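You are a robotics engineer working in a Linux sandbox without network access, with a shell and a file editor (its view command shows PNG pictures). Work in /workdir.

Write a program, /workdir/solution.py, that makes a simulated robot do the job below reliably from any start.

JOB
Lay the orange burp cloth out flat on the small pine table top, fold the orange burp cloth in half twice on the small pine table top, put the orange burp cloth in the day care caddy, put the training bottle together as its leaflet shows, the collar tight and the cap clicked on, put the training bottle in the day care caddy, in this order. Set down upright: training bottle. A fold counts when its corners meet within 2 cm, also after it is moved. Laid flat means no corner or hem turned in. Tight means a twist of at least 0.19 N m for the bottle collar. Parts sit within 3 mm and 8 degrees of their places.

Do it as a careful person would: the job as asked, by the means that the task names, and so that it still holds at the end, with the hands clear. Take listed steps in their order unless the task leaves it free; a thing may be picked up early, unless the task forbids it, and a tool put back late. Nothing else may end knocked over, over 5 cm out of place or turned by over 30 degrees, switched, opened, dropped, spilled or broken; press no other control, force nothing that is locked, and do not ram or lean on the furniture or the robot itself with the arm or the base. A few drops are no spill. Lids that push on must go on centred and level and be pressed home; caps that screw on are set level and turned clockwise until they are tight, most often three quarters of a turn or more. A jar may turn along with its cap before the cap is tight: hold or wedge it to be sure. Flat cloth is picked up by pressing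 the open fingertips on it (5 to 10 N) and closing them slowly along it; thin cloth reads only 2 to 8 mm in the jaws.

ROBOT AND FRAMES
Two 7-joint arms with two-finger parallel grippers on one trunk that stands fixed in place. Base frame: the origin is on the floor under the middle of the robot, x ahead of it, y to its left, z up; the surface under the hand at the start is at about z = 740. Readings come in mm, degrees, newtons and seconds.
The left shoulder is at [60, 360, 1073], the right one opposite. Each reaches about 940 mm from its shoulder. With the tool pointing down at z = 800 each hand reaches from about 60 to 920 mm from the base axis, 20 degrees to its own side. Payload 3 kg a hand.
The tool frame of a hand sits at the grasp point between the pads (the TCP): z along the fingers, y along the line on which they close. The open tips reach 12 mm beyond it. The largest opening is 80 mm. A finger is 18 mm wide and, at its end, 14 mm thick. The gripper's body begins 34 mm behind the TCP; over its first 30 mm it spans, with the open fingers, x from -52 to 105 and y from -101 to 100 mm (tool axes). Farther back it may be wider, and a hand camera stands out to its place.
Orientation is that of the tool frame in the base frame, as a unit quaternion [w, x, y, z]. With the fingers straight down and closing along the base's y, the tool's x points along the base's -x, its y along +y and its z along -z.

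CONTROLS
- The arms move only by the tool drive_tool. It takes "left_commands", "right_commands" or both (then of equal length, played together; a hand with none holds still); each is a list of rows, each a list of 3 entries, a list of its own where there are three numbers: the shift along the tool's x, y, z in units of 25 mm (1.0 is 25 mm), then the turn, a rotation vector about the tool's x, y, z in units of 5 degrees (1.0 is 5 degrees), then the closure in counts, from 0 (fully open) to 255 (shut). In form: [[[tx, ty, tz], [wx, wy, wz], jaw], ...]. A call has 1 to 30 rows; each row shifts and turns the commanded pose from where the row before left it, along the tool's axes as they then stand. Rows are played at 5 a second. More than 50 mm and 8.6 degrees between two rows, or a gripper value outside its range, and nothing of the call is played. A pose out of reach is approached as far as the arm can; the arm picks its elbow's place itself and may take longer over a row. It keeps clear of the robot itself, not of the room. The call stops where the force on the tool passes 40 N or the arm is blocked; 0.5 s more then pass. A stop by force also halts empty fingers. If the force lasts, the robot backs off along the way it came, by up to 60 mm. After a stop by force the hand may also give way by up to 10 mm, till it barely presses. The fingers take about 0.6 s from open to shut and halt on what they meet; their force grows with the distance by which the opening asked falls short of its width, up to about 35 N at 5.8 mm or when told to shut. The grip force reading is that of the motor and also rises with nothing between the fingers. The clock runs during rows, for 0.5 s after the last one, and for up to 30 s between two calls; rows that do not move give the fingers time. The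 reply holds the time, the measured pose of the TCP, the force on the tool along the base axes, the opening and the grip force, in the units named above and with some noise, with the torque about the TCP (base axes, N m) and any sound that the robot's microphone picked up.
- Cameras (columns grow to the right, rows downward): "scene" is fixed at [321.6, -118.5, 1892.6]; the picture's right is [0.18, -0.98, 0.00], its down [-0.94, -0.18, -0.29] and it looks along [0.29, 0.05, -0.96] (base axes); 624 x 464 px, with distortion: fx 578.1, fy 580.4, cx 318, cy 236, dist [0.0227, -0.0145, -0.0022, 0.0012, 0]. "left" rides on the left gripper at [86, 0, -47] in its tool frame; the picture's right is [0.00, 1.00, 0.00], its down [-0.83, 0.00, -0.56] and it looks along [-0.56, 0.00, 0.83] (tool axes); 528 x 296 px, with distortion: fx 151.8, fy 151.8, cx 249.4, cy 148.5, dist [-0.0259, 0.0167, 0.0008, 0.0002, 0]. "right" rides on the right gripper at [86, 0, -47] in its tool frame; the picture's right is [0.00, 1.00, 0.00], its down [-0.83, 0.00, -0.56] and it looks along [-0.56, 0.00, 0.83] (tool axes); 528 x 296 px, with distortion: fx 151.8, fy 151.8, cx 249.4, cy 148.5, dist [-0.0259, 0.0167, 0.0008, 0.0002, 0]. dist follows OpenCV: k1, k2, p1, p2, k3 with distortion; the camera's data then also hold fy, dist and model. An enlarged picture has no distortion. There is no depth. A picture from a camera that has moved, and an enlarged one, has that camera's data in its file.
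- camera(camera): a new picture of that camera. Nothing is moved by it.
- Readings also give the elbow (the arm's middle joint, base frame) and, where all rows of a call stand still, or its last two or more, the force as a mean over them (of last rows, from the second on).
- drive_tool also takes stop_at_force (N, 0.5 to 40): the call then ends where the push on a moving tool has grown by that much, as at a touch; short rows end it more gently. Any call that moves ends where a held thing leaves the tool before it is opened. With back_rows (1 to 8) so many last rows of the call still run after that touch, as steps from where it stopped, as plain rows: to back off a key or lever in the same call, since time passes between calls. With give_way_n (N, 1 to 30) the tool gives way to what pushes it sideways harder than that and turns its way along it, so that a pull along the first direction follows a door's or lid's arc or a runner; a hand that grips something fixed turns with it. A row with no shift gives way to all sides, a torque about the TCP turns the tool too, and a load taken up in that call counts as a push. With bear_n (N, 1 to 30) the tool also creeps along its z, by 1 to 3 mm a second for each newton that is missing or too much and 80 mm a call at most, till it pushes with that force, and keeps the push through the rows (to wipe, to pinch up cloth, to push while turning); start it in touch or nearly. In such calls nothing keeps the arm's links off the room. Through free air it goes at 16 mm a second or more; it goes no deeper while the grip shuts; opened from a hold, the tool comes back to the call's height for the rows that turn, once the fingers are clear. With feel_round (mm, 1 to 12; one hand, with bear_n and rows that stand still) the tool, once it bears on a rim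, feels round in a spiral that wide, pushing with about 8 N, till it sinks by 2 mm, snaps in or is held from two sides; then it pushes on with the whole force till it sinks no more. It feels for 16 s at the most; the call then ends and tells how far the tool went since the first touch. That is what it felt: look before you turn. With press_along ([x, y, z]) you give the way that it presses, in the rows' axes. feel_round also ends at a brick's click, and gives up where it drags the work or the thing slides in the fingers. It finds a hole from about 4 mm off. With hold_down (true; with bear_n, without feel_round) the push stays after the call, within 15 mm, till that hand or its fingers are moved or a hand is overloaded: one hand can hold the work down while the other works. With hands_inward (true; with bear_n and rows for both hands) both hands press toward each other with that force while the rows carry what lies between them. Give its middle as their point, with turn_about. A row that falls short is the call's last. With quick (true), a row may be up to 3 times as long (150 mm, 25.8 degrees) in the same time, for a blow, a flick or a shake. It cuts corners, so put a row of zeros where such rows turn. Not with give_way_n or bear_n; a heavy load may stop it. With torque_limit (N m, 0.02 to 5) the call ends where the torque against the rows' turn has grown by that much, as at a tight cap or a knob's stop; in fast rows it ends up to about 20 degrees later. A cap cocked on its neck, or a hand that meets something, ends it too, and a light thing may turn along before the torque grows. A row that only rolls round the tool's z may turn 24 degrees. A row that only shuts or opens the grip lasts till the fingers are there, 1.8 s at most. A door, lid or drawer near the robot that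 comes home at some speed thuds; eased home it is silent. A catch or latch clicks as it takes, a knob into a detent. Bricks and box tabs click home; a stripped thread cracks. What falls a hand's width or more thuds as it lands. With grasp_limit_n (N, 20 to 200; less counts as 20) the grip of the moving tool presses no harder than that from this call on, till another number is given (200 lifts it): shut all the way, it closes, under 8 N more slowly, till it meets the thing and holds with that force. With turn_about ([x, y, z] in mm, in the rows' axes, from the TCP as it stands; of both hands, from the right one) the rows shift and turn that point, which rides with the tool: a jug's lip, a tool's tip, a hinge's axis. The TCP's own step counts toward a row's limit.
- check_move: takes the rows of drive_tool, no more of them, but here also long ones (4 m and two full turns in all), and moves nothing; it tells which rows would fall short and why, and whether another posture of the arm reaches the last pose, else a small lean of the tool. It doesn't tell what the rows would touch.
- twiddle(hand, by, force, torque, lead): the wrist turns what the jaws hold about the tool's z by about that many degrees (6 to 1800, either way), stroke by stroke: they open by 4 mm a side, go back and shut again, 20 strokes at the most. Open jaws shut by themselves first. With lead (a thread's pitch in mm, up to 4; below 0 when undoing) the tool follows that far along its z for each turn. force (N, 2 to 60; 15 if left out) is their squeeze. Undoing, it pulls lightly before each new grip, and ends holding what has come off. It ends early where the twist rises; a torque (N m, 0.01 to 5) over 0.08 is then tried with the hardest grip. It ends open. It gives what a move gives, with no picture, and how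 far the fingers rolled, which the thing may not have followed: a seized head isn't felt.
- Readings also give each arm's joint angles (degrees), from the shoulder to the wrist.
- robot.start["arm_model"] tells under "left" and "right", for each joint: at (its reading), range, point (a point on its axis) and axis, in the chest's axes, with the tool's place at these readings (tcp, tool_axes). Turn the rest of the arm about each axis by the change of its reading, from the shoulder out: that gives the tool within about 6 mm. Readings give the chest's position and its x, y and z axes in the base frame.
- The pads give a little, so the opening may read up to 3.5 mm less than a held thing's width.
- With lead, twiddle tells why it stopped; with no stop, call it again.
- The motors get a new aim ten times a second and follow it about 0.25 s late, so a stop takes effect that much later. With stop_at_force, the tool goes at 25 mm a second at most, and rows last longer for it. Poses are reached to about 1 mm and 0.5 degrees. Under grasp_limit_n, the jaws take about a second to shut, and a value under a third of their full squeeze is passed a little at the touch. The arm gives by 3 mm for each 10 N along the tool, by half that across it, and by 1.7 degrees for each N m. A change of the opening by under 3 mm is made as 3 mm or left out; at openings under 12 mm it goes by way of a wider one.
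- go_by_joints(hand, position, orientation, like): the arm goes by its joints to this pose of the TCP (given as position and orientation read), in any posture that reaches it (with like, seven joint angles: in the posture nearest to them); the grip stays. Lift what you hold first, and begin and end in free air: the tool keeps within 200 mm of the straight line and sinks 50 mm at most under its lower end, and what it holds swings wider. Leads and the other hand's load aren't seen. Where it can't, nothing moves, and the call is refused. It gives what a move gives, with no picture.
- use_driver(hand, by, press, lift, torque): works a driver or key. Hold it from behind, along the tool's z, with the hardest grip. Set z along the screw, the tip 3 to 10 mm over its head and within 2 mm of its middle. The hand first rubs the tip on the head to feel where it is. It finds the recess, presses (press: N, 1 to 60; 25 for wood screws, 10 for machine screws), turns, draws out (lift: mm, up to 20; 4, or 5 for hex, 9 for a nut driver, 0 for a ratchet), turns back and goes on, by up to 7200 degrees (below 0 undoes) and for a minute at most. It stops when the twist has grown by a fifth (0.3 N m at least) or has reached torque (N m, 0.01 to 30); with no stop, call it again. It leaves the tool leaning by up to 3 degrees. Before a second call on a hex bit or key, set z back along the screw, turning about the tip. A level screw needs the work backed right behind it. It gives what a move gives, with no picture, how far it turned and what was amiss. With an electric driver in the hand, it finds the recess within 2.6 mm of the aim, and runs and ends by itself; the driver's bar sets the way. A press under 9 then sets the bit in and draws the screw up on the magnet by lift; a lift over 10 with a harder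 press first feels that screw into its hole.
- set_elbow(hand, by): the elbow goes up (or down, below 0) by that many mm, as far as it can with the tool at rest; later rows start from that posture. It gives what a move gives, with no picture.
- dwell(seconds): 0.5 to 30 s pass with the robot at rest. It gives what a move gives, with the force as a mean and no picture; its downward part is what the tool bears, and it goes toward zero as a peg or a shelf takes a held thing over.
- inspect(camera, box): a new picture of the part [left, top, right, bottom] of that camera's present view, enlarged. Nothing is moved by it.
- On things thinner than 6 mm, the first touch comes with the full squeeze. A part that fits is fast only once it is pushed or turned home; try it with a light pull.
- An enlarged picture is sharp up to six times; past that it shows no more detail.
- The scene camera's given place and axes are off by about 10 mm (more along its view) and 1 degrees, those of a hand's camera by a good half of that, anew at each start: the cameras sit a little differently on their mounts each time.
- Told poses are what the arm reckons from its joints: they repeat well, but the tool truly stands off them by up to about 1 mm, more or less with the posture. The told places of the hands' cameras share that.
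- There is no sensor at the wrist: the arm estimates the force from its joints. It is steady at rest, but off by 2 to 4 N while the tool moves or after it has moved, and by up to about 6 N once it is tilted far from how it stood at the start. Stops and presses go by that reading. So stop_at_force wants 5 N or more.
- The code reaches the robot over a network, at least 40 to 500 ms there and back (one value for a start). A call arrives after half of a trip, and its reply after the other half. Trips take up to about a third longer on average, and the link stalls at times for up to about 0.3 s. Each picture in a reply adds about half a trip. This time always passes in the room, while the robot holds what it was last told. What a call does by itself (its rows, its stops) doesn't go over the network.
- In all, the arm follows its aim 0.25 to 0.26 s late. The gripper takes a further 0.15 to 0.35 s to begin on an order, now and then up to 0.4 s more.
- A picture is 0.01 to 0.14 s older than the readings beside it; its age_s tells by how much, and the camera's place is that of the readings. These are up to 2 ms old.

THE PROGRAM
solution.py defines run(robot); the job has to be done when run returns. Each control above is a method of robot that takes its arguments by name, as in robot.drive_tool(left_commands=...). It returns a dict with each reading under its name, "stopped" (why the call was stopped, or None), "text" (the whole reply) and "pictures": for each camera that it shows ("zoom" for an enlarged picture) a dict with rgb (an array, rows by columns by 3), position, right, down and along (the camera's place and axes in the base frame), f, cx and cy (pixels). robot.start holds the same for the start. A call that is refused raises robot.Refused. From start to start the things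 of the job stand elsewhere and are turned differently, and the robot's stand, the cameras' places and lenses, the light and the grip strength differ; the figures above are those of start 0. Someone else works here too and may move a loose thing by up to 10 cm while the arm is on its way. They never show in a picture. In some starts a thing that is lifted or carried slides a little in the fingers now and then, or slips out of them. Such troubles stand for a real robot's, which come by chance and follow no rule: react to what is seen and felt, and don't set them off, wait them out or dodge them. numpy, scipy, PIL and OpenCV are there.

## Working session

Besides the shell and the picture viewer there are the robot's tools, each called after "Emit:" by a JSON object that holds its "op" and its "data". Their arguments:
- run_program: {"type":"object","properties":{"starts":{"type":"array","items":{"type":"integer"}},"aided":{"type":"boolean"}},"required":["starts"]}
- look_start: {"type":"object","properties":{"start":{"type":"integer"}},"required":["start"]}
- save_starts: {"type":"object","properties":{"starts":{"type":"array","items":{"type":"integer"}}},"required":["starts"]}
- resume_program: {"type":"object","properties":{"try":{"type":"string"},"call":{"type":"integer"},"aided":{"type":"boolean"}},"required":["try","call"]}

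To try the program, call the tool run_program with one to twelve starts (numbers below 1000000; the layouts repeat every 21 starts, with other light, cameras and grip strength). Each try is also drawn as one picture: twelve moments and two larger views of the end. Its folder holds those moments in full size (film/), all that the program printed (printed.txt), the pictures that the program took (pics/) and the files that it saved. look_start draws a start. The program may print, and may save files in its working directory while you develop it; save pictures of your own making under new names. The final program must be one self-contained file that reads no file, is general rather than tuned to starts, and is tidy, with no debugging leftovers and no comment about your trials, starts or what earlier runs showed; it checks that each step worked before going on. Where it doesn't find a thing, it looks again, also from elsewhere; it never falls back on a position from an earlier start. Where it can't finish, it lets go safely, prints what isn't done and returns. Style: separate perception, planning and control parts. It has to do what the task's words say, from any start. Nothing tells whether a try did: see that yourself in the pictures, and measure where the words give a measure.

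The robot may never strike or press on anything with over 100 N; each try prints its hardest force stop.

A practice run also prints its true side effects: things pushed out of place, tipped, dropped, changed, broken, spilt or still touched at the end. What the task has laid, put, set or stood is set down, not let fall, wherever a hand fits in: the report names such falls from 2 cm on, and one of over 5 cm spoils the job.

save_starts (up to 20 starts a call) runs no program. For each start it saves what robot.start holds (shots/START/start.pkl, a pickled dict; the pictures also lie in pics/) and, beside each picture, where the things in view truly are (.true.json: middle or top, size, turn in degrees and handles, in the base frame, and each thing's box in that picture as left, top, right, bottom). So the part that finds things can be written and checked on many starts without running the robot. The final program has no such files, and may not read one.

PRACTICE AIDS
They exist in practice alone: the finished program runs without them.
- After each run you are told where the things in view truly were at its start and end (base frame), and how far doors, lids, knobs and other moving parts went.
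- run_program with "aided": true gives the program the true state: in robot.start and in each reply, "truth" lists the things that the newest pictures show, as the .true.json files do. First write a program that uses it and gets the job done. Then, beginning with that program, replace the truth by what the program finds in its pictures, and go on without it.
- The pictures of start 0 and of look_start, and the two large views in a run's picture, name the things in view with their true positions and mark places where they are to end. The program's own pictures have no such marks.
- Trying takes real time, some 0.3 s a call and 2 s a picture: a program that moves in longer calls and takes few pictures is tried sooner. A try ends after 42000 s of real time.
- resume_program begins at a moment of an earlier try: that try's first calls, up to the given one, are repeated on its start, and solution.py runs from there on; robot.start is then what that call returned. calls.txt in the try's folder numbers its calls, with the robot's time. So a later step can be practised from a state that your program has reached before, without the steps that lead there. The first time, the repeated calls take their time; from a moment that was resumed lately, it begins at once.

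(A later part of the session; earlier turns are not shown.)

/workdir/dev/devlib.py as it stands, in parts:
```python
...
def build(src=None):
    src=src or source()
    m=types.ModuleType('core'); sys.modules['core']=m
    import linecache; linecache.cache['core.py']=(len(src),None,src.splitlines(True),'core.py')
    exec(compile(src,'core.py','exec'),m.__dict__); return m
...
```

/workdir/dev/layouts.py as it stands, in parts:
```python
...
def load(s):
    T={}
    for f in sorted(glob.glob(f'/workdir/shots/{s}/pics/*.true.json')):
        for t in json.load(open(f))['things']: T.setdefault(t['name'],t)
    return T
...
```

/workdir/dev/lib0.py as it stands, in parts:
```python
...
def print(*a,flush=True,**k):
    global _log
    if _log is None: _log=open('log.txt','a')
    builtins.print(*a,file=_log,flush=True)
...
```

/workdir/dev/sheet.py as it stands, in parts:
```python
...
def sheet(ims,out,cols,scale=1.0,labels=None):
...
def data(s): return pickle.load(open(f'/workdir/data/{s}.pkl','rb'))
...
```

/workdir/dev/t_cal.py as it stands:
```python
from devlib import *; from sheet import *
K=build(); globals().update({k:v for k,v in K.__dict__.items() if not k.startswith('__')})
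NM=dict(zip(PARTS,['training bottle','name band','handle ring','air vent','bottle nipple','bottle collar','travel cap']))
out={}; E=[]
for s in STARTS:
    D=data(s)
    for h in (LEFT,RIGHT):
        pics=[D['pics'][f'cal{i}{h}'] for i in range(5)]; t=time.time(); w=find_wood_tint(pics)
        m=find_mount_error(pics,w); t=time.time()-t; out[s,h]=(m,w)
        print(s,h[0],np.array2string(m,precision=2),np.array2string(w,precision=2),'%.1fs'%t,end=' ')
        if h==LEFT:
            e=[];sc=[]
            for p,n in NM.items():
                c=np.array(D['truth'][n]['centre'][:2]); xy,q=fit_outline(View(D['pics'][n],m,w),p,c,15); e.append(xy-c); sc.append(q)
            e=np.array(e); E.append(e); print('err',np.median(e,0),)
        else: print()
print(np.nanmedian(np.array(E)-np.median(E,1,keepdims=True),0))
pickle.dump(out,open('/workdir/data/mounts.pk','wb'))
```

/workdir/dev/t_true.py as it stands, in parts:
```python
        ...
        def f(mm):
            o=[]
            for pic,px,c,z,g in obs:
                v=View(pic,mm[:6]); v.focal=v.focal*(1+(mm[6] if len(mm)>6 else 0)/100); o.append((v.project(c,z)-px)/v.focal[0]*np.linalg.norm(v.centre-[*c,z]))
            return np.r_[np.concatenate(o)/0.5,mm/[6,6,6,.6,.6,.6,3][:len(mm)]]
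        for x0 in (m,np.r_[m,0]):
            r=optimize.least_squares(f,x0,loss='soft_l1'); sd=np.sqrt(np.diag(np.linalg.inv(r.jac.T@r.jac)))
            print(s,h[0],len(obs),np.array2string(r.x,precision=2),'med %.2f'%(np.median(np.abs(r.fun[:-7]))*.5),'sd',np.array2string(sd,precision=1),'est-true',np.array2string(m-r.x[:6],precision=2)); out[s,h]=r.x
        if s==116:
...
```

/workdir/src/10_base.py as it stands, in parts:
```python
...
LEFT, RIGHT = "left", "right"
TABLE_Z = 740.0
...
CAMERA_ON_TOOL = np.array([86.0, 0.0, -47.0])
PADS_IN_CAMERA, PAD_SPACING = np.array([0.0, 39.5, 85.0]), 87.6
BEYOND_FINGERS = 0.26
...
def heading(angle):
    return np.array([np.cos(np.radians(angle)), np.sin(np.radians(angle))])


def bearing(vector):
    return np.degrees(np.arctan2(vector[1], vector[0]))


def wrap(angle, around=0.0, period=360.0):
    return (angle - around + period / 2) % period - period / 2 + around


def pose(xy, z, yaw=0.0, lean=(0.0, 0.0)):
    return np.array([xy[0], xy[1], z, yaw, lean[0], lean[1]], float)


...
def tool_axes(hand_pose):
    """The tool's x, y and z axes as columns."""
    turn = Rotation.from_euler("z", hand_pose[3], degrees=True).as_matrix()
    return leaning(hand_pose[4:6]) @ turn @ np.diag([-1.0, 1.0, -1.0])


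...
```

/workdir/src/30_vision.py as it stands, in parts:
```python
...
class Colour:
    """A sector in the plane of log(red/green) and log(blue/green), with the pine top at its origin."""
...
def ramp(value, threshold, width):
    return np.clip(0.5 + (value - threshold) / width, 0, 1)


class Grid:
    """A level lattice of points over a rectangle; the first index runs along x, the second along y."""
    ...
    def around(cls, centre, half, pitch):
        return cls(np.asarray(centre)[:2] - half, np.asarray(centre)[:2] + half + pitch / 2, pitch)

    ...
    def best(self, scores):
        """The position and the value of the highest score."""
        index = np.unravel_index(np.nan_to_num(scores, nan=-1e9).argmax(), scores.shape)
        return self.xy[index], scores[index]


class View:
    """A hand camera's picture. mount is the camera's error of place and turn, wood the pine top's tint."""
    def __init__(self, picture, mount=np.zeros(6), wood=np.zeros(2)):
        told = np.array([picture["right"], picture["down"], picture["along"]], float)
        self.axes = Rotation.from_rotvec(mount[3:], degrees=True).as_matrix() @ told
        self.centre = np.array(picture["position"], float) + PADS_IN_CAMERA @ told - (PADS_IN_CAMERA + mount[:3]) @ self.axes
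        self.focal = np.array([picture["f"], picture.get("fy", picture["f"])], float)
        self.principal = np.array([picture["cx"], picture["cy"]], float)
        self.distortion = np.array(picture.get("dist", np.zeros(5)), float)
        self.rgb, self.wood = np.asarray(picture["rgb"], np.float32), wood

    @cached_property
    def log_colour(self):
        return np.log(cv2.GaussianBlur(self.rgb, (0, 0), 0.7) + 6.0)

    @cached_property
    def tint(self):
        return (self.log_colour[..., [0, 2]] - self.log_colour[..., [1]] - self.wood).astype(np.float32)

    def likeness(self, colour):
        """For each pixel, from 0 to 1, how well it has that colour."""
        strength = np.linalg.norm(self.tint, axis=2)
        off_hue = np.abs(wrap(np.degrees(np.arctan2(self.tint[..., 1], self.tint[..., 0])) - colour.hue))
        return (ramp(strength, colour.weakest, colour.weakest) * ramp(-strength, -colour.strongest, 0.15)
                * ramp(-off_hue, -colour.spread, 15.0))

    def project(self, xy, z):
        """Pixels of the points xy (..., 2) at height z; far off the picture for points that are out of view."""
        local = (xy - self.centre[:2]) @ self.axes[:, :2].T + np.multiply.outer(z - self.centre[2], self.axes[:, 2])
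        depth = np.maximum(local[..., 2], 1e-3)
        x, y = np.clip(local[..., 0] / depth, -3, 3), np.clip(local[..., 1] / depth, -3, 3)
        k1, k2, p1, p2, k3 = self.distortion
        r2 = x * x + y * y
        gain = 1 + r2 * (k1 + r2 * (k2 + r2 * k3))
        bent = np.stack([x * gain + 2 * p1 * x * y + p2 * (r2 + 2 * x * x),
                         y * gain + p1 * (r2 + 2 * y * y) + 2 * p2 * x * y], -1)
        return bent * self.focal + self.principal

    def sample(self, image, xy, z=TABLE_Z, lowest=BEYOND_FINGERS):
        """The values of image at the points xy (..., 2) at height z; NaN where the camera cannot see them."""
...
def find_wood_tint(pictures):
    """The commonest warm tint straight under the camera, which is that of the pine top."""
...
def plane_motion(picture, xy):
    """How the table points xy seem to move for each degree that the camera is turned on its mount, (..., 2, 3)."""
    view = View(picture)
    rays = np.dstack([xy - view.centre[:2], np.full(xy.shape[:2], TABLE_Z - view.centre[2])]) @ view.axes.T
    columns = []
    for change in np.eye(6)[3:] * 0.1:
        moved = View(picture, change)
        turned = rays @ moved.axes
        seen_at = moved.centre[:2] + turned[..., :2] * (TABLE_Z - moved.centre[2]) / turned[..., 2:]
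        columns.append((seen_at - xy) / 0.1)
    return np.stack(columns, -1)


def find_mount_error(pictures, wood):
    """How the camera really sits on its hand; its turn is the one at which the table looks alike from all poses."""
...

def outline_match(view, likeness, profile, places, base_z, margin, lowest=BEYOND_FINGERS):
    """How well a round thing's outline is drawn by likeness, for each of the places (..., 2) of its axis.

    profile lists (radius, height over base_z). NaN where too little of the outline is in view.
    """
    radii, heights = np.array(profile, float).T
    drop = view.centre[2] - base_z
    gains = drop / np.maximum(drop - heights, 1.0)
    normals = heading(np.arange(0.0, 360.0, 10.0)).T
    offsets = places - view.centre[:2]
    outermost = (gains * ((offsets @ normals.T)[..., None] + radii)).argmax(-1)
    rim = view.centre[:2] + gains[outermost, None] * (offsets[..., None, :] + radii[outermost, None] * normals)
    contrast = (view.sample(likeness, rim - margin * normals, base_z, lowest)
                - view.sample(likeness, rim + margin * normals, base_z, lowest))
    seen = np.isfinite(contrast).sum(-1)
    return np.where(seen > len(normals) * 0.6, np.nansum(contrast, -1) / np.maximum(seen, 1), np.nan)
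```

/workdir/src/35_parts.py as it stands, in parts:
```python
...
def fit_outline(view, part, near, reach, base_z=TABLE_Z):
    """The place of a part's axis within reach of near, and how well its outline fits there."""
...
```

```bash
cd /workdir; python3 - <<'E'
s=open('src/30_vision.py').read()
a=s.index('        told = np.array'); b=s.index('        self.focal =')
s=s[:a]+'''        told = np.array([picture["right"], picture["down"], picture["along"]], float)
        self.axes = Rotation.from_rotvec(mount[3:], degrees=True).as_matrix() @ told
        self.centre = picture["pose"][:3] - (TCP_IN_CAMERA + mount[:3]) @ self.axes
'''+s[b:]
open('src/30_vision.py','w').write(s)
s=open('src/10_base.py').read()
s=s.replace('PADS_IN_CAMERA, PAD','TCP_IN_CAMERA = np.array([0.0, 44.7, 87.2])\nPADS_IN_CAMERA, PAD')
open('src/10_base.py','w').write(s)
s=open('dev/t_true.py').read()
s=s.replace("v.focal=v.focal*(1+(mm[6] if len(mm)>6 else 0)/100)","v.centre=v.centre+mm[6:]").replace("[6,6,6,.6,.6,.6,3]","[6,6,6,.6,.6,.6,3,3,1]").replace("(m,np.r_[m,0])","(np.r_[m,0,0,0],)").replace("r.fun[:-7]","r.fun[:-9]").replace("'sd',np.array2string(sd,precision=1),","")
open('dev/t_true.py','w').write(s)
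E
cd dev; python3 t_cal.py | grep -v ' r '; python3 t_true.py
```

```text
102 l [-3.65 -2.8  -3.73  0.4  -0.23 -0.39] [ 0.19 -0.38] 0.6s err [-0.6  1.3]
105 l [ 0.22  7.57 -4.49  0.71  0.09 -0.82] [ 0.17 -0.34] 0.5s err [-0.4  1.9]
106 l [ 3.59  3.37  9.06  0.64 -0.21 -0.41] [ 0.15 -0.3 ] 0.5s err [-1.5  1.9]
107 l [ -3.01   3.8  -10.09   0.87  -0.44  -0.13] [ 0.22 -0.33] 0.5s err [-1.5  1.7]
108 l [-1.37  4.58  6.83  0.61 -0.55 -0.5 ] [ 0.14 -0.3 ] 0.5s err [-0.9  1.1]
109 l [-3.78  4.11 11.96  0.52 -0.11 -0.07] [ 0.21 -0.41] 0.5s err [-1.3  0.8]
110 l [ 3.14  1.99  7.57  1.07  0.29 -0.29] [ 0.18 -0.35] 0.5s err [-0.6  1.7]
114 l [-4.89  1.81  0.61  0.56 -0.4  -0.08] [ 0.2  -0.34] 0.5s err [-0.4  1.7]
116 l [-8.06  2.01  2.02  0.69 -0.38  0.16] [ 0.2  -0.34] 0.5s err [-1.5  1.7]
118 l [0.73 2.46 8.24 0.21 0.06 0.06] [ 0.17 -0.36] 0.5s err [-0.6  1.5]
119 l [ 2.9  -0.98 10.64  0.85 -0.3   0.35] [ 0.21 -0.36] 0.5s err [-0.9  0.9]
121 l [ 0.69 -2.38 -1.52  0.36 -0.12  0.24] [ 0.17 -0.32] 0.5s err [-0.9  1.9]
122 l [-4.61  0.36 -3.28  0.69 -0.46  0.08] [ 0.13 -0.34] 0.5s err [-0.9  1.5]
125 l [ 4.57  2.16 -4.89  0.11  0.04 -0.12] [ 0.15 -0.35] 0.5s err [-1.3  1.3]
134 l [  3.47   6.04 -14.13   0.41  -0.61  -0.51] [ 0.19 -0.29] 0.5s err [-0.4  2.1]
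[[ 0.2 -0.2]
 [ 0.   0. ]
 [ 0.  -0.2]
 [ 0.  -0.2]
 [-0.2  0.2]
 [ 0.  -0.2]
 [-3.8  3. ]]
102 l 28 [-3.92 -4.76 -5.18  0.05 -0.12 -0.49 -0.46 -0.01  0.21] med 0.29 est-true [ 0.27  1.96  1.44  0.36 -0.11  0.1 ]
105 l 31 [ 0.76  4.99 -4.53  0.29 -0.06 -0.75 -0.23 -0.32 -0.29] med 0.44 est-true [-0.53  2.58  0.04  0.42  0.15 -0.07]
106 l 22 [ 4.83 -0.1   8.71  0.09 -0.52  0.06  1.06  0.46 -0.77] med 0.24 est-true [-1.24  3.48  0.34  0.55  0.31 -0.46]
107 l 30 [ -3.17   1.93 -10.14   0.66  -0.55   0.03   0.03  -0.27   0.49] med 0.26 est-true [ 0.16  1.87  0.05  0.2   0.11 -0.17]
108 l 25 [-0.16  2.87  5.66  0.34 -0.73 -0.42  0.49  1.17  0.66] med 0.27 est-true [-1.22  1.71  1.16  0.27  0.18 -0.08]
109 l 28 [-3.51  1.71 10.79  0.07 -0.2   0.01  0.55  0.51  0.12] med 0.25 est-true [-0.27  2.41  1.17  0.45  0.09 -0.09]
110 l 29 [ 3.96 -1.07  7.33  0.66  0.14 -0.14  0.03  0.24 -0.44] med 0.20 est-true [-0.82  3.06  0.24  0.41  0.15 -0.15]
114 l 33 [-5.23 -0.58 -0.15  0.27 -0.34 -0.1  -1.45 -0.23 -0.23] med 0.35 est-true [ 0.34  2.4   0.76  0.29 -0.07  0.02]
116 l 30 [-5.88  0.25  1.49  0.52 -0.7   0.14  1.42  0.42 -0.91] med 0.37 est-true [-2.17  1.75  0.53  0.16  0.33  0.02]
     cal0left:band 0.38 [-0.1 -0. ]
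     cal0left:ring 0.45 [1.5 0.1]
     cal1left:ring 0.45 [ 0.7 -0.4]
     cal2left:band 0.37 [0.2 0.2]
     cal2left:llar 0.26 [-0.3 -0.8]
     cal3left:band 0.42 [-0.9  0.1]
     cal3left:ring 0.42 [-0.1  0.5]
     cal4left:ring 0.62 [1.9 0.1]
     cal4left:llar 0.28 [ 0.1 -1.2]
     parts0:band 0.39 [0.4 0.1]
     parts0:ring 0.40 [ 0.8 -0.4]
     parts0:llar 0.26 [0.1 0.9]
     partsz0:band 0.64 [-0.3 -0.4]
     partsz0:ring 0.62 [ 0.4 -1. ]
     partsz0:vent 0.32 [-0.2 -0.4]
     partsz0:llar 0.36 [ 0.5 -0.5]
     parts1:band 0.35 [0.1 0.4]
     parts1:ring 0.45 [-0.6 -0.1]
     parts1:vent 0.25 [ 0.6 -0.2]
     partsz1:band 0.56 [0.3 0.7]
     partsz1:ring 0.65 [-0.1  0.8]
     partsz1:vent 0.49 [-0.5  0.6]
     partsz1:llar 0.26 [-0.7  0.9]
     training bottle:ring 0.66 [ 0.1 -0.1]
     name band:band 0.79 [-0.2  0.5]
     handle ring:ring 0.77 [0.2 0.1]
     handle ring:vent 0.61 [-1.2 -0.5]
     air vent:vent 0.82 [-0.3 -0.4]
     air vent:llar 0.58 [-1.  -0.3]
     bottle collar:llar 0.54 [-0.5  0.5]
118 l 27 [ 0.35 -1.31  7.4  -0.39 -0.04  0.56 -0.45 -0.19 -1.41] med 0.32 est-true [ 0.38  3.77  0.84  0.6   0.09 -0.5 ]
119 l 31 [ 2.92 -4.81  8.57  0.26 -0.11  0.1  -0.92  1.41 -0.07] med 0.25 est-true [-0.02  3.83  2.08  0.59 -0.2   0.25]
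121 l 34 [ 0.28 -5.23 -3.18 -0.07 -0.01  0.18 -0.43  0.    0.23] med 0.40 est-true [ 0.41  2.85  1.66  0.44 -0.11  0.06]
122 l 35 [-4.14 -3.05 -4.47  0.22 -0.58  0.27  0.05  0.43 -0.62] med 0.39 est-true [-0.47  3.4   1.19  0.48  0.12 -0.19]
125 l 30 [ 5.1  -0.59 -5.14 -0.15  0.06 -0.17  0.33  0.46 -1.35] med 0.31 est-true [-0.53  2.75  0.24  0.26 -0.02  0.06]
134 l 33 [  4.23   3.79 -15.31   0.04  -0.79   0.03   0.06   0.18   0.39] med 0.43 est-true [-0.76  2.25  1.18  0.37  0.18 -0.55]
```

```bash
cd /workdir; sed -i 's/np.array(\[0.0, 39.5, 85.0\])/np.array([-0.3, 42.2, 85.9])/' src/10_base.py; cd dev; python3 t_cal.py | grep -v ' r '; cat > t_prof.py <<'E'
from devlib import *; from sheet import *
K=build(); globals().update({k:v for k,v in K.__dict__.items() if not k.startswith('__')})
M=pickle.load(open('/workdir/data/mounts.pk','rb')); ims=[]
for s in (110,121,107):
    D=data(s)
    for p,n in ((CAP,'travel cap'),(BOTTLE,'training bottle'),(NIPPLE,'bottle nipple'),(COLLAR,'bottle collar')):
        v=View(D['pics'][n],*M[s,LEFT]); c=np.array(D['truth'][n]['centre'][:2]); px=v.project(c,740+p.profile[-1][1]/2).astype(int); 
        im=cv2.resize(v.rgb,None,fx=2,fy=2); L=cv2.resize(np.dstack([v.likeness(p.colour)*255]*3),None,fx=2,fy=2)
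        for r,z in p.profile:
            q=(v.project(c+r*heading(np.arange(0,360,10.)).T,740.+z)*2+.5).round().astype(int)
            for a in q: cv2.circle(im,tuple(a),1,(0,255,255),-1)
        sl=np.s_[max(0,2*px[1]-190):2*px[1]+190,2*px[0]-130:2*px[0]+130]; ims.append(np.hstack([im[sl],L[sl]]))
sheet(ims,'../view/a.jpg',4,0.8)
E
python3 t_prof.py
```

```text
102 l [-3.35 -5.5  -4.63 -0.01 -0.24 -0.52] [ 0.19 -0.38] 0.6s err [ 0.6 -0.4]
105 l [ 0.52  4.87 -5.39  0.33  0.06 -0.89] [ 0.17 -0.34] 0.5s err [0.9 0.2]
106 l [ 3.89  0.67  8.16  0.23 -0.31 -0.27] [ 0.15 -0.3 ] 0.5s err [-0.4  0.4]
107 l [ -2.71   1.1  -10.99   0.46  -0.49  -0.12] [ 0.22 -0.33] 0.5s err [-0.2  0.2]
108 l [-1.07  1.88  5.93  0.22 -0.53 -0.67] [ 0.14 -0.3 ] 0.5s err [ 0.4 -0.6]
109 l [-3.48  1.41 11.06  0.12 -0.19  0.  ] [ 0.21 -0.41] 0.5s err [-0.  -0.9]
110 l [ 3.44 -0.71  6.67  0.66  0.27 -0.37] [ 0.18 -0.35] 0.5s err [ 0.7 -0. ]
114 l [-4.59 -0.89 -0.29  0.16 -0.49 -0.01] [ 0.2  -0.34] 0.5s err [0.9 0.2]
116 l [-7.76 -0.69  1.12  0.28 -0.35 -0.02] [ 0.2  -0.34] 0.5s err [-0.   0.2]
118 l [ 1.03 -0.24  7.34 -0.17 -0.05  0.19] [ 0.17 -0.36] 0.5s err [ 0.6 -0. ]
119 l [ 3.2  -3.68  9.74  0.43 -0.3   0.2 ] [ 0.21 -0.36] 0.5s err [ 0.6 -0.6]
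121 l [ 0.99 -5.08 -2.42 -0.02 -0.2   0.31] [ 0.17 -0.32] 0.6s err [0.4 0.2]
122 l [-4.31 -2.34 -4.18  0.26 -0.48 -0.  ] [ 0.13 -0.34] 0.6s err [0.4 0.2]
125 l [ 4.87 -0.54 -5.79 -0.28  0.01 -0.16] [ 0.15 -0.35] 0.6s err [ 0.2 -0.2]
134 l [  3.77   3.34 -15.03   0.01  -0.7   -0.43] [ 0.19 -0.29] 0.6s err [0.9 0.6]
[[ 0.4 -0.2]
 [-0.2  0. ]
 [ 0.   0. ]
 [ 0.2  0. ]
 [-0.2  0.2]
 [ 0.   0. ]
 [-3.6  2.6]]
```

View /workdir/view/a.jpg

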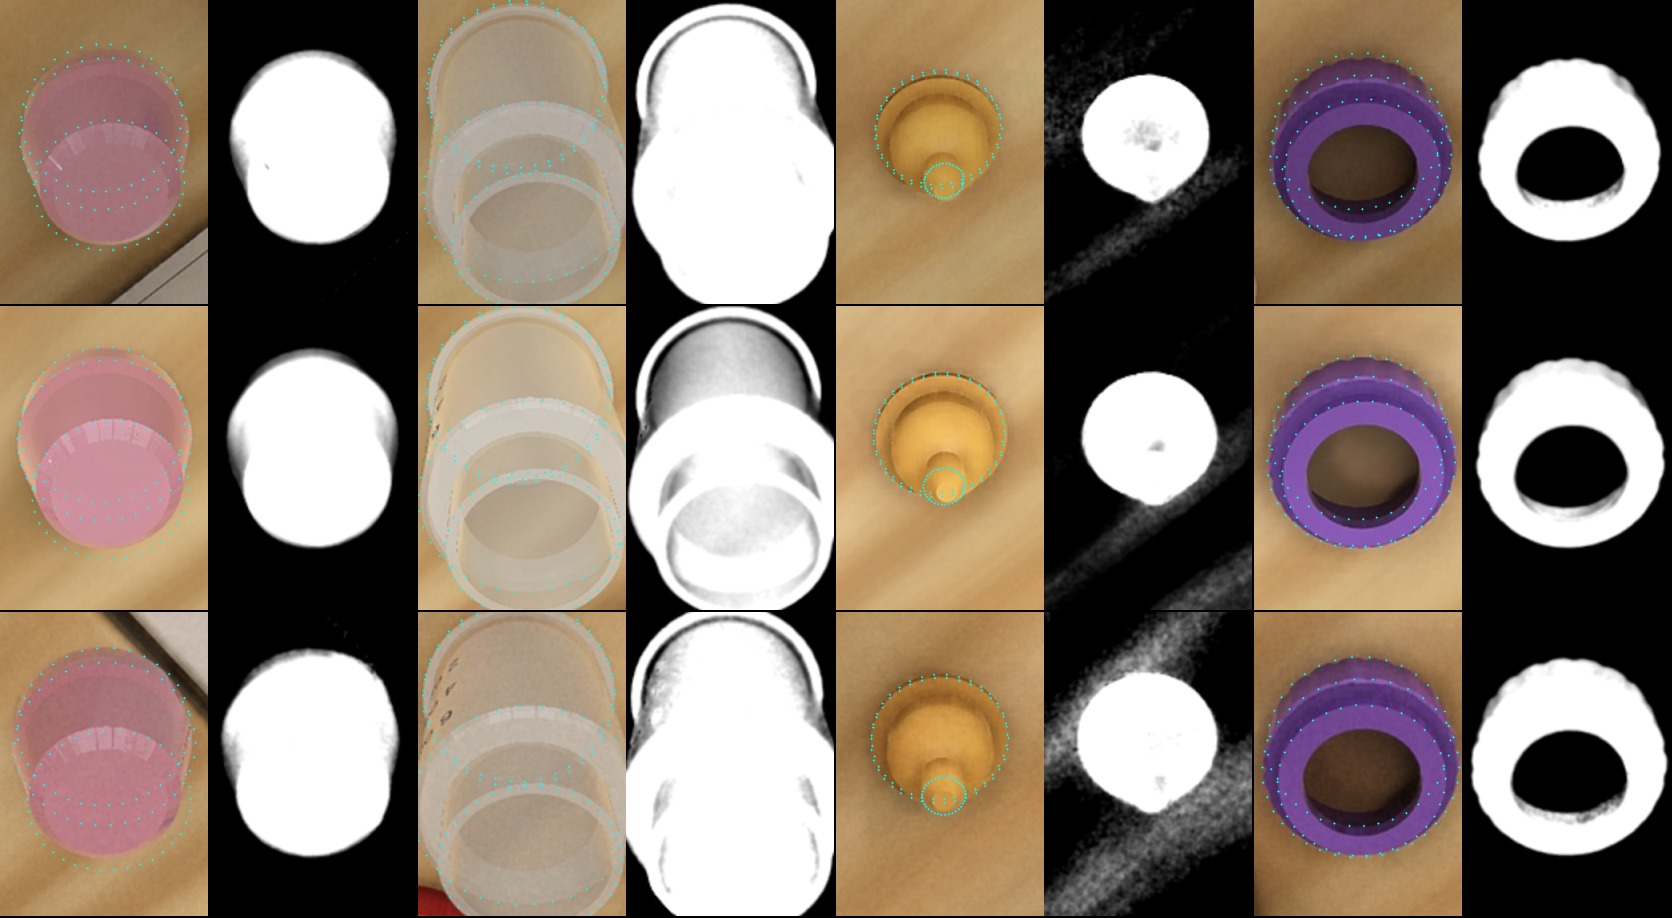

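```bash
cd /workdir/dev; cat > t_prof2.py <<'E'
from devlib import *; from sheet import *
K=build(); globals().update({k:v for k,v in K.__dict__.items() if not k.startswith('__')})
M=pickle.load(open('/workdir/data/mounts.pk','rb'))
DD={s:data(s) for s in STARTS}
for p,n in ((CAP,'travel cap'),(COLLAR,'bottle collar'),(BOTTLE,'training bottle'),(BAND,'name band')):
    O=[]
    for s in STARTS:
        D=DD[s]; c0=np.array(D['truth']['air vent']['centre'][:2]); e=fit_outline(View(D['pics']['air vent'],*M[s,LEFT]),VENT,c0,6)[0]-c0
        for k in (n,'partsz0','partsz1'):
            v=View(D['pics'][k],*M[s,LEFT]); O.append((v,cv2.GaussianBlur(v.likeness(p.colour),(0,0),1.3),np.array(D['truth'][n]['centre'][:2])+e))
    z=[a[1] for a in p.profile]
    f=lambda r:-np.nanmean([outline_match(v,L,list(zip(r,z)),c[None,None],740,1.0)[0,0] for v,L,c in O])
    r0=[a[0] for a in p.profile]; r=optimize.minimize(f,r0,method='Nelder-Mead',options=dict(xatol=.1,fatol=1e-3)); print(p.name,r0,f(r0),r.x,r.fun)
E
python3 t_prof2.py
```

```text
cap [26.5, 26.5, 21] -0.20824375097141698 [25.5 25.3 16.9] -0.3754021992055021
collar [27, 27, 22.5] -0.35136733496630634 [26.1 26.3 22.4] -0.4007601808618616
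bottle [32, 32, 28.8, 20.5] -0.3903244937664617 [31.5 32.6 28.9 20.8] -0.39670243255675786
name band [32.5, 32.5] -0.3856956963185911 [33.1 32.7] -0.4017272779970993
```

```bash
cd /workdir/dev; cat > t_top.py <<'E'
from devlib import *; from sheet import *
K=build(); globals().update({k:v for k,v in K.__dict__.items() if not k.startswith('__')})
M=pickle.load(open('/workdir/data/mounts.pk','rb')); ims=[]
for s in STARTS:
    D=data(s); T=D['truth']; c=np.array(T['small pine table top']['top'][:2]); g=Grid(c-[380,260],c+[60,260],1.5)
    v=View(D['pics']['clothz'],*M[s,RIGHT]); im=np.nan_to_num(v.sample(v.rgb,g.xy,743.)); L=np.nan_to_num(v.sample(v.likeness(Colour(-38,20,0.2)),g.xy,743.))
    im=np.ascontiguousarray(im); cs=cv2.findContours((L>.5).astype(np.uint8),cv2.RETR_EXTERNAL,cv2.CHAIN_APPROX_NONE)[0]; cv2.drawContours(im,cs,-1,(255,255,255),1)
    for p in T['orange burp cloth']['own_corners']: cv2.circle(im,tuple(((np.array(p[:2])-g.low)/1.5)[::-1].round().astype(int)),2,(0,0,255),-1)
    ims.append(im[::-1,::-1])
    print(s,T['orange burp cloth']['top_z'],T['orange burp cloth']['lies_open'],[p[2] for p in T['orange burp cloth']['own_corners']],T['small pine table top'].get('yaw'),T['day care caddy'].get('yaw'),{k:v for k,v in T.get('bottle leaflet',{}).items() if k in('centre','yaw','size')})
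sheet(ims,'../view/a.jpg',5,1,STARTS); print(T['day care caddy'],list(T))
E
python3 t_top.py
```

```text
102 776.0 0.6 [741.0, 745.0, 741.0, 742.0] 90.0 -90.0 {'centre': [794.0, -157.0, 873.0], 'size': [420.0, 193.0, 265.0], 'yaw': -96.0}
105 777.0 0.6 [741.0, 745.0, 741.0, 742.0] 90.0 -90.0 {}
106 776.0 0.6 [741.0, 745.0, 741.0, 742.0] 90.0 -90.0 {'centre': [953.0, -76.0, 873.0], 'size': [420.0, 193.0, 265.0], 'yaw': -96.0}
107 776.0 0.6 [741.0, 746.0, 741.0, 742.0] 90.0 -90.0 {}
108 776.0 0.6 [741.0, 746.0, 741.0, 742.0] 90.0 -90.0 {}
109 777.0 0.61 [741.0, 746.0, 741.0, 742.0] 90.0 -90.0 {}
110 776.0 0.61 [741.0, 746.0, 741.0, 742.0] 90.0 -90.0 {'centre': [849.0, 17.0, 873.0], 'size': [420.0, 193.0, 265.0], 'yaw': -88.0}
114 776.0 0.6 [741.0, 746.0, 741.0, 742.0] 90.0 -90.0 {'centre': [953.0, -88.0, 873.0], 'size': [420.0, 193.0, 265.0], 'yaw': -101.0}
116 777.0 0.61 [741.0, 746.0, 741.0, 742.0] 90.0 -90.0 {'centre': [813.0, -128.0, 873.0], 'size': [420.0, 193.0, 265.0], 'yaw': -88.0}
118 777.0 0.6 [744.0, 746.0, 741.0, 742.0] 90.0 -90.0 {}
119 777.0 0.61 [741.0, 746.0, 741.0, 742.0] 90.0 -90.0 {'centre': [881.0, -146.0, 873.0], 'size': [420.0, 193.0, 265.0], 'yaw': -92.0}
121 776.0 0.6 [741.0, 746.0, 741.0, 742.0] 90.0 -90.0 {'centre': [947.0, -118.0, 873.0], 'size': [420.0, 193.0, 265.0], 'yaw': -87.0}
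122 776.0 0.6 [741.0, 746.0, 741.0, 742.0] 90.0 -90.0 {'centre': [899.0, -71.0, 873.0], 'size': [420.0, 193.0, 265.0], 'yaw': -85.0}
125 777.0 0.61 [741.0, 744.0, 741.0, 742.0] 90.0 -90.0 {'centre': [848.0, -187.0, 873.0], 'size': [420.0, 193.0, 265.0], 'yaw': -99.0}
134 776.0 0.6 [741.0, 746.0, 741.0, 742.0] 90.0 -90.0 {}
{'name': 'day care caddy', 'centre': [670.0, -445.0, 770.0], 'size': [210.0, 340.0, 60.0], 'yaw': -90.0, 'tilt': 0, 'foot_top_z': [740.0, 800.0]} ['orange burp cloth', 'small pine table top', 'day caddy', 'training bottle', 'name band', 'handle ring', 'air vent', 'bottle nipple', 'bottle collar', 'travel cap', 'lemon bar', 'chocolate chip blondie', 'small baking sheet', 'fudge brownie', 'day care caddy', 'raspberry bar']
```

View /workdir/view/a.jpg

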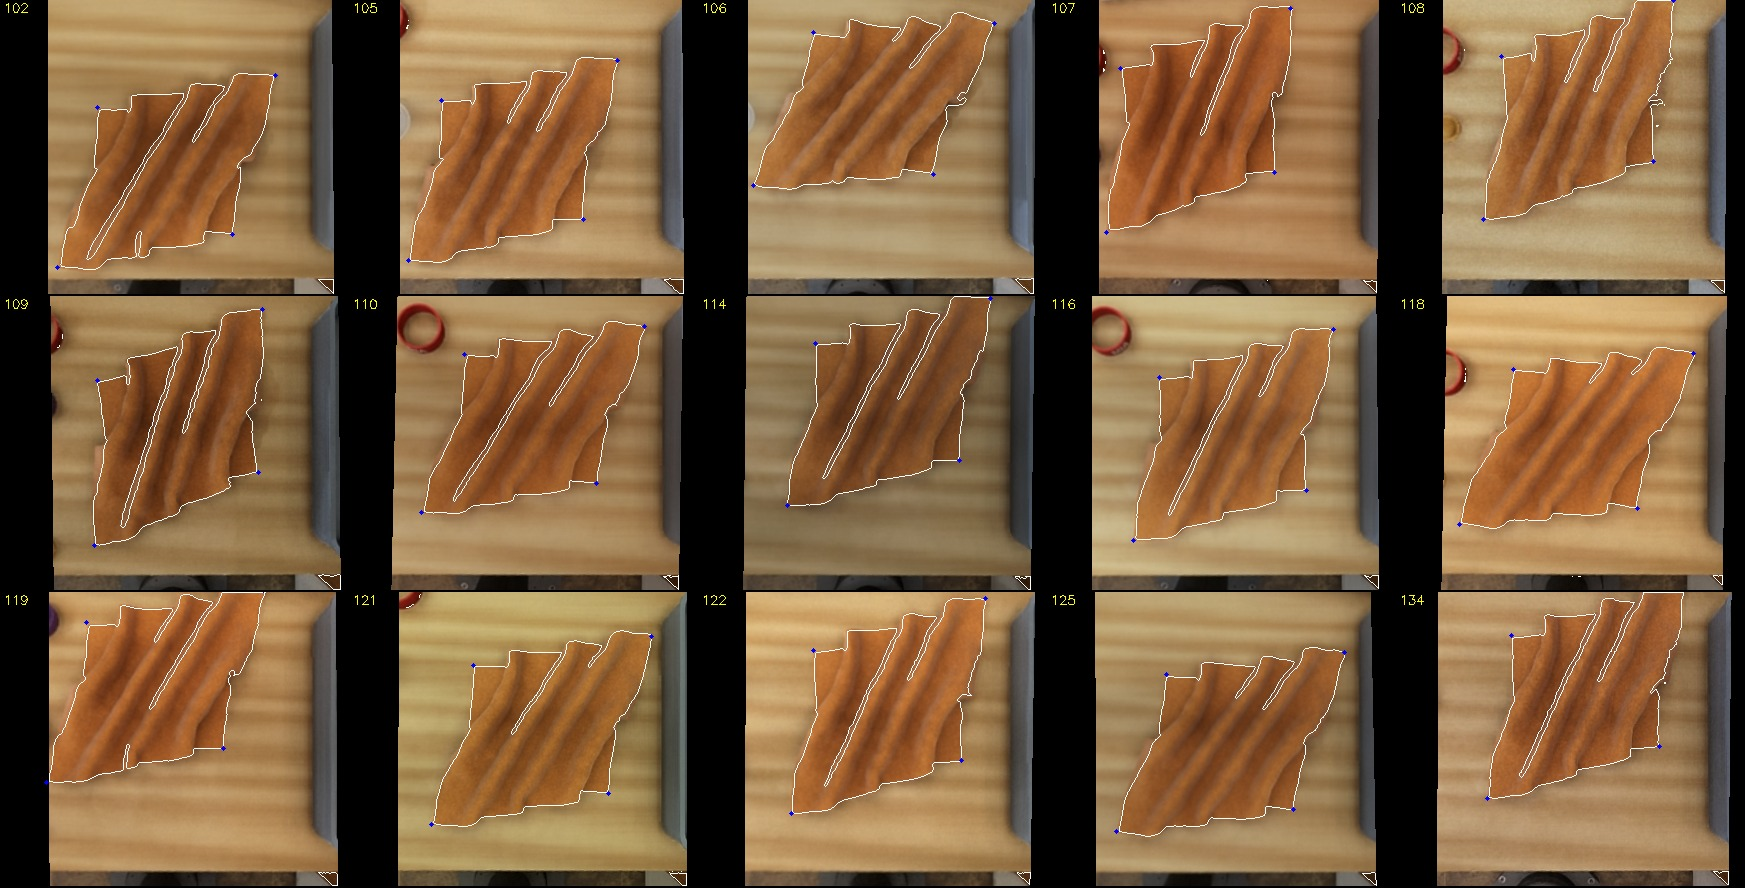

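```bash
cd /workdir; python3 - <<'E'
s=open('src/30_vision.py').read()
a=s.index('def outline_match')
s=s[:a]+'''class Eyes:
    """Takes calibrated pictures with the hand cameras."""

    SIZE = np.array([528, 296])

    def __init__(self, robot, arms):
        self.robot, self.arms = robot, arms
        self.calibration = {}

    def picture(self, hand, box=None):
        reply = self.robot.camera(camera=hand) if box is None else self.robot.inspect(camera=hand, box=box)
        return {**reply["pictures"][hand if box is None else "zoom"], "pose": self.arms.pose(hand)}

    def calibrate(self, hand, pictures):
        """Learns a camera from pictures of the table; returns them as views."""
        wood = find_wood_tint(pictures)
        self.calibration[hand] = (find_mount_error(pictures, wood), wood, pictures[0])
        return [View(picture, *self.calibration[hand][:2]) for picture in pictures]

    def look(self, hand, xy=None, half=None, heights=(TABLE_Z,)):
        """The whole view, or the part of it that holds a rectangle about xy at these heights."""
        mount, wood, sample = self.calibration[hand]
        if xy is None:
            return View(self.picture(hand), mount, wood)
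        here = self.arms.pose(hand)
        right, down, along = CAMERA_AXES @ tool_axes(here).T
        whole = View({**sample, "pose": here, "right": right, "down": down, "along": along}, mount)
        corners = np.asarray(xy) + half * np.array([[1, 1], [1, -1], [-1, 1], [-1, -1]])
        pixels = np.clip(np.concatenate([whole.project(corners, z) for z in heights]), 0, self.SIZE)
        size = self.SIZE * np.clip(np.max(np.ptp(pixels, axis=0) / self.SIZE), 1 / 6, 1)
        low = np.clip((pixels.min(0) + pixels.max(0) - size) / 2, 0, self.SIZE - size)
        return View(self.picture(hand, [int(v) for v in (*low, *(low + size))]), mount, wood)
'''
s=s.replace('''        grid = pixels.reshape''','XX').replace('''    def project(self, xy, z):''','''    @cached_property
    def wooden(self):
        """For each pixel, from 0 to 1, how well it looks like the pine top."""
        tinted = ramp(-np.linalg.norm(self.tint, axis=2), -0.16, 0.1)
        light = self.log_colour[..., 1]
        return tinted * ramp(light, np.percentile(light, 90) - 1.1, 0.3)

    def project(self, xy, z):''')
open('src/30_vision.py','w').write(s)
s=open('src/10_base.py').read()
s=s.replace('TCP_IN_CAMERA =','CAMERA_AXES = np.array([[0.0, 1.0, 0.0], [-0.827, 0.0, -0.562], [-0.562, 0.0, 0.827]])\nTCP_IN_CAMERA =')
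s=s.replace('''def pose(xy''','''def turned(points, angle):
    """Level points (..., 2) turned about the origin."""
    cos, sin = heading(angle)
    return np.asarray(points, float) @ np.array([[cos, sin], [-sin, cos]])


def pose(xy''',1)
open('src/10_base.py','w').write(s)
s=open('src/30_vision.py').read().replace('turned = rays @ moved.axes','aims = rays @ moved.axes').replace('turned[..., :2] * (TABLE_Z - moved.centre[2]) / turned[..., 2:]','aims[..., :2] * (TABLE_Z - moved.centre[2]) / aims[..., 2:]')
open('src/30_vision.py','w').write(s)
E
rm src/35_parts.py; cat > src/40_things.py <<'E'


# ======================================================================================
# Perception: the things of the job
# ======================================================================================

TABLE_SIZE = np.array([710.0, 925.0])
CADDY_SIZE, CADDY_RIM_Z, CADDY_FLOOR_Z, CADDY_WALL = np.array([340.0, 210.0]), 800.0, 744.0, 4.0
LEAFLET_SIZE, LEAFLET_HEIGHT = np.array([192.0, 420.0]), 265.0
CLOTH_SIZE = np.array([272.0, 372.0])
CLOTH, CADDY, PAPER = Colour(-35, 25, 0.2), Colour(120, 22, 0.33, 0.8), Colour(112, 35, 0.18, 0.65)


@dataclass(frozen=True)
class Part:
    """A round part of the bottle. profile lists (radius, height) pairs; span is its farthest reach from its axis."""
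    name: str
    colour: Colour
    profile: tuple
    span: float
    height: float


BOTTLE = Part("bottle", Colour(115, 30, 0.13, 0.42), ((32, 0), (32, 4), (28.8, 76), (20.7, 98)), 32, 98)
BAND = Part("name band", Colour(3, 25, 0.35), ((32.7, 0), (32.7, 18)), 33, 18)
RING = Part("handle ring", Colour(-141, 30, 0.25), ((30, 0), (30, 5)), 58, 34)
VENT = Part("air vent", Colour(130, 20, 0.6), ((16.5, 0), (20.5, 10), (20.5, 12), (11.5, 22)), 21, 22)
NIPPLE = Part("nipple", Colour(-70, 18, 0.19), ((20.5, 0), (20.5, 2.5), (5.7, 34)), 21, 37)
COLLAR = Part("collar", Colour(75, 20, 0.55), ((26.2, 0), (26.2, 18), (22.4, 24)), 27, 24)
CAP = Part("cap", Colour(66, 25, 0.22, 0.62), ((25.5, 0), (25.5, 12), (17, 43)), 27, 43)
PARTS = (BOTTLE, BAND, RING, VENT, NIPPLE, COLLAR, CAP)


@dataclass
class Box:
    """A level rectangle."""
    centre: np.ndarray
    size: np.ndarray
    yaw: float = 0.0

    def point(self, along, across):
        """The point at these fractions, from -1 to 1, of the half size."""
        return self.centre + turned(np.stack(np.broadcast_arrays(along, across), -1) * self.size / 2, self.yaw)

    def distance(self, xy):
        """How far points lie outside the rectangle; below 0 inside it."""
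        beyond = np.abs(turned(np.asarray(xy) - self.centre, -self.yaw)) - self.size / 2
        return np.linalg.norm(np.maximum(beyond, 0), axis=-1) + np.minimum(beyond.max(-1), 0)

    @property
    def corners(self):
        return self.point(np.array([-1, 1, 1, -1]), np.array([-1, -1, 1, 1]))

    @property
    def low(self):
        return self.corners.min(0)

    @property
    def high(self):
        return self.corners.max(0)


def mean_of_seen(values, least, axis=-1):
    """The mean of the values that are not NaN; NaN where those are fewer than least."""
    seen = np.isfinite(values).sum(axis)
    return np.where(seen >= least, np.nansum(values, axis) / np.maximum(seen, 1), np.nan)


def top_view(views, images, grid, z=TABLE_Z):
    """The mean of the views' images over a grid; NaN where no view reaches."""
    return mean_of_seen(np.array([view.sample(image, grid.xy, z) for view, image in zip(views, images)]), 1, axis=0)


def blurred(view, image, xy, z, millimetres):
    sigma = millimetres * view.focal[0] / np.linalg.norm(view.centre - [*xy, z])
    return cv2.GaussianBlur(image.astype(np.float32), (0, 0), max(sigma, 0.3))


def edge_contrast(view, image, points, normals, z, margin, lowest=BEYOND_FINGERS):
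    """The mean drop of image across an outline of points (..., n, 2) with outward normals."""
    contrast = (view.sample(image, points - margin * normals, z, lowest)
                - view.sample(image, points + margin * normals, z, lowest))
    return mean_of_seen(contrast, 0.6 * points.shape[-2])


def find_step(profile, positions):
    """Where a profile rises most steeply, and by how much."""
    rise = np.nan_to_num(np.convolve(profile, [1, 1, 1, 0, -1, -1, -1], "same") / 3)
    rise[:3] = rise[-3:] = 0
    peak = rise.argmax()
    weights = np.maximum(rise - 0.5 * rise[peak], 0) * (np.abs(np.arange(len(rise)) - peak) < 4)
    return np.sum(weights * positions) / max(weights.sum(), 1e-9), rise[peak]


def find_table(views):
    """The pine top, from its front edge and its left edge."""
    grid = Grid((120, -520), (1000, 620), 2.0)
    wood = top_view(views, [view.wooden for view in views], grid)
    middle = np.abs(grid.xy[0, :, 1]) < 280
    front, front_step = find_step(mean_of_seen(wood[:, middle], 40), grid.xy[:, 0, 0])
    near = (grid.xy[:, 0, 0] > front + 10) & (grid.xy[:, 0, 0] < front + 380)
    left, left_step = find_step(-mean_of_seen(wood[near][:, grid.xy[0, :, 1] > 150], 40, axis=0),
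                                grid.xy[0, grid.xy[0, :, 1] > 150, 1])
    if min(front_step, left_step) < 0.3:
        return None
    return Box(np.array([front, left]) + TABLE_SIZE * [0.5, -0.5], TABLE_SIZE)


def fit_box(views, images, start, outline, z, reach, swing):
    """Shifts and turns the rectangle start till the images drop along outline: (fractions, outward normals)."""
    box, (fractions, normals) = start, outline
    for pitch, turn in ((8.0, 3.0), (2.0, 1.0), (0.7, 0.3)):
        grid, margin = Grid.around(box.centre, reach, pitch), max(pitch, 2.0)
        smooth = [blurred(view, image, box.centre, z, 0.6 * margin) for view, image in zip(views, images)]
        fits = []
        for yaw in box.yaw + np.arange(-swing, swing + turn / 2, turn):
            points = grid.xy[..., None, :] + turned(fractions * box.size / 2, yaw)
            scores = [edge_contrast(view, image, points, turned(normals, yaw), z, margin)
                      for view, image in zip(views, smooth)]
            fits.append((*grid.best(mean_of_seen(np.array(scores), (len(views) + 1) // 2, axis=0)), yaw))
        centre, score, yaw = max(fits, key=lambda fit: np.nan_to_num(fit[1]))
        box, reach, swing = Box(centre, box.size, yaw), 1.5 * pitch, turn
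    return box if score > 0.2 else None


def sides(*spans):
    """The outline for fit_box from (outward normal, from, to) for each side that is to be used."""
    points = [np.array(normal) + np.outer(np.linspace(a, b, int(12 * (b - a)) + 2), np.abs(normal[::-1]))
              for normal, a, b in spans]
    return np.concatenate(points), np.concatenate([np.tile(s[0], (len(p), 1)) for s, p in zip(spans, points)])


def find_caddy(views, table):
    images = [view.likeness(CADDY) for view in views]
    grid = Grid(table.low, table.high, 5.0)
    filled = ndimage.uniform_filter(np.nan_to_num(top_view(views, images, grid, CADDY_RIM_Z)), CADDY_SIZE // 5,
                                    mode="constant")
    start = Box(grid.best(np.where(grid.xy[..., 1] < table.centre[1] - 100, filled, 0))[0], CADDY_SIZE)
    outline = sides(((0, 1), -0.8, 0.8), ((0, -1), -0.8, 0.8), ((1, 0), -0.7, 0.7), ((-1, 0), -0.7, 0.7))
    return fit_box(views, images, start, outline, CADDY_RIM_Z, 56.0, 24.0)


def find_leaflet(views, table):
    """The footprint of the standing leaflet, from its lower front edge."""
    start = Box(table.centre + [200.0, 0.0], LEAFLET_SIZE)
    outline = sides(((-1, 0), -0.98, 0.98), ((0, 1), -0.95, -0.8), ((0, -1), -0.95, -0.8))
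    return fit_box(views, [view.likeness(PAPER) for view in views], start, outline, TABLE_Z, 160.0, 21.0)


def outline_match(view, image, part, places, base_z, margin, lowest=BEYOND_FINGERS):
    """How well image draws the outline of a part that stands at base_z, for each of its places (..., 2)."""
    radii, heights = np.array(part.profile, float).T
    drop = view.centre[2] - base_z
    gains = drop / np.maximum(drop - heights, 1.0)
    normals = heading(np.arange(0.0, 360.0, 15.0)).T
    offsets = places - view.centre[:2]
    outermost = (gains * ((offsets @ normals.T)[..., None] + radii)).argmax(-1)
    rim = view.centre[:2] + gains[outermost, None] * (offsets[..., None, :] + radii[outermost, None] * normals)
    return edge_contrast(view, image, rim, normals, base_z, margin, lowest)


def find_part(views, part, low, high, base_z=TABLE_Z, lowest=BEYOND_FINGERS):
    """The place of an upright part's axis between the corners low and high, and how well its outline fits there."""
    images = [view.likeness(part.colour) for view in views]
    grid = Grid(low, high, 4.0)
    for margin in (4.0, 1.5):
        middle = grid.xy.mean((0, 1))
        scores = [outline_match(view, blurred(view, image, middle, base_z, 0.6 * margin), part, grid.xy, base_z,
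                                margin, lowest) for view, image in zip(views, images)]
        place, score = grid.best(mean_of_seen(np.array(scores), (len(views) + 1) // 2, axis=0))
        grid = Grid.around(place, 5.0, 0.25)
    return place, np.nan_to_num(score)


def find_handles(view, place, base_z=TABLE_Z):
    """The direction of the ring's handles, as a bearing."""
    angles = np.arange(0.0, 180.0, 2.0)
    image = blurred(view, view.likeness(RING.colour), place, base_z, 1.5)
    scores = [view.sample(image, place + radius * heading(angles).T, base_z + height)
              for radius, height in ((36, 4), (-36, 4), (42, 6), (-42, 6))]
    return angles[np.nan_to_num(scores).sum(0).argmax()]
E
cat > dev/t_scene.py <<'E'
from devlib import *; from sheet import *; import layouts
K=build(); globals().update({k:v for k,v in K.__dict__.items() if not k.startswith('__')})
NM=dict(zip(PARTS,['training bottle','name band','handle ring','air vent','bottle nipple','bottle collar','travel cap']))
M=pickle.load(open('/workdir/data/mounts.pk','rb'))
for s in STARTS:
    D=data(s); T=D['truth']; V={k:View(p,*M[s,p['hand']]) for k,p in D['pics'].items()}; t=time.time()
    cal=[V[f'cal{i}{h}'] for i in range(4) for h in (LEFT,RIGHT)]
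    tb=find_table(cal); t1=time.time(); cd=find_caddy([V['caddy']],tb); t2=time.time(); lf=find_leaflet([V['cal2left'],V['cal2right'],V['caddy']],tb); t3=time.time()
    L=T.get('bottle leaflet')
    print(s,'table',tb.centre-T['small pine table top']['top'][:2],'caddy',cd and (cd.centre-T['day care caddy']['centre'][:2],round(cd.yaw,1)),'leaf',lf and ((lf.centre-L['centre'][:2],round(lf.yaw-L['yaw']-90)) if L else (lf.centre-tb.centre,round(lf.yaw))),end=' ')
    o=[]
    for p in PARTS:
        xy,q=find_part([V['partsz0'],V['partsz1'],V['parts0'],V['parts1']],p,tb.low+[10,400],tb.high+[-80,10]); o.append('%.0f/%.2f'%(np.linalg.norm(xy-T[NM[p]]['centre'][:2]),q))
    print(*o,'h',wrap(find_handles(V['handle ring'],np.array(T['handle ring']['centre'][:2]))-T['handle ring']['yaw'],0,180),'t',np.diff([t,t1,t2,t3,time.time()]))
E
cd dev; python3 t_scene.py
```

```text
102 table [-4.9  8.4] caddy (array([ 2.6, -2.3]), np.float64(0.2)) leaf (array([-0.4, -0.7]), 0) 1/0.52 2/0.65 0/0.72 1/0.50 1/0.56 1/0.50 1/0.60 h 1.0 t [0.2 0.  0.2 1.9]
105 table [-6.1  6.4] caddy (array([-1. , -2.3]), np.float64(0.5)) leaf (array([220.5,  52.5]), -2) 1/0.58 1/0.65 1/0.60 1/0.51 1/0.40 0/0.56 1/0.58 h 1.0 t [0.1 0.  0.2 1.8]Traceback (most recent call last):
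  File "/workdir/dev/t_scene.py", line 8, in <module>
    tb=find_table(cal); t1=time.time(); cd=find_caddy([V['caddy']],tb); t2=time.time(); lf=find_leaflet([V['cal2left'],V['cal2right'],V['caddy']],tb); t3=time.time()
                                           ~~~~~~~~~~^^^^^^^^^^^^^^^^^
  File "core.py", line 519, in find_caddy
    grid = Grid(table.low, table.high, 5.0)
                ^^^^^^^^^
AttributeError: 'NoneType' object has no attribute 'low'
```

```bash
cd /workdir/dev; cat > t_w.py <<'E'
from devlib import *; from sheet import *
K=build(); globals().update({k:v for k,v in K.__dict__.items() if not k.startswith('__')})
M=pickle.load(open('/workdir/data/mounts.pk','rb')); ims=[]
for s in (102,106,107,109):
    D=data(s); V={k:View(p,*M[s,p['hand']]) for k,p in D['pics'].items()}
    cal=[V[f'cal{i}{h}'] for i in range(4) for h in (LEFT,RIGHT)]; g=Grid((120,-520),(1000,620),3.)
    ims+=[top_view(cal,[v.rgb for v in cal],g)[::-1,::-1],255*top_view(cal,[v.wooden for v in cal],g)[::-1,::-1]]
sheet(ims,'../view/a.jpg',4,1)
E
python3 t_w.py
```

```text
(no output)
```

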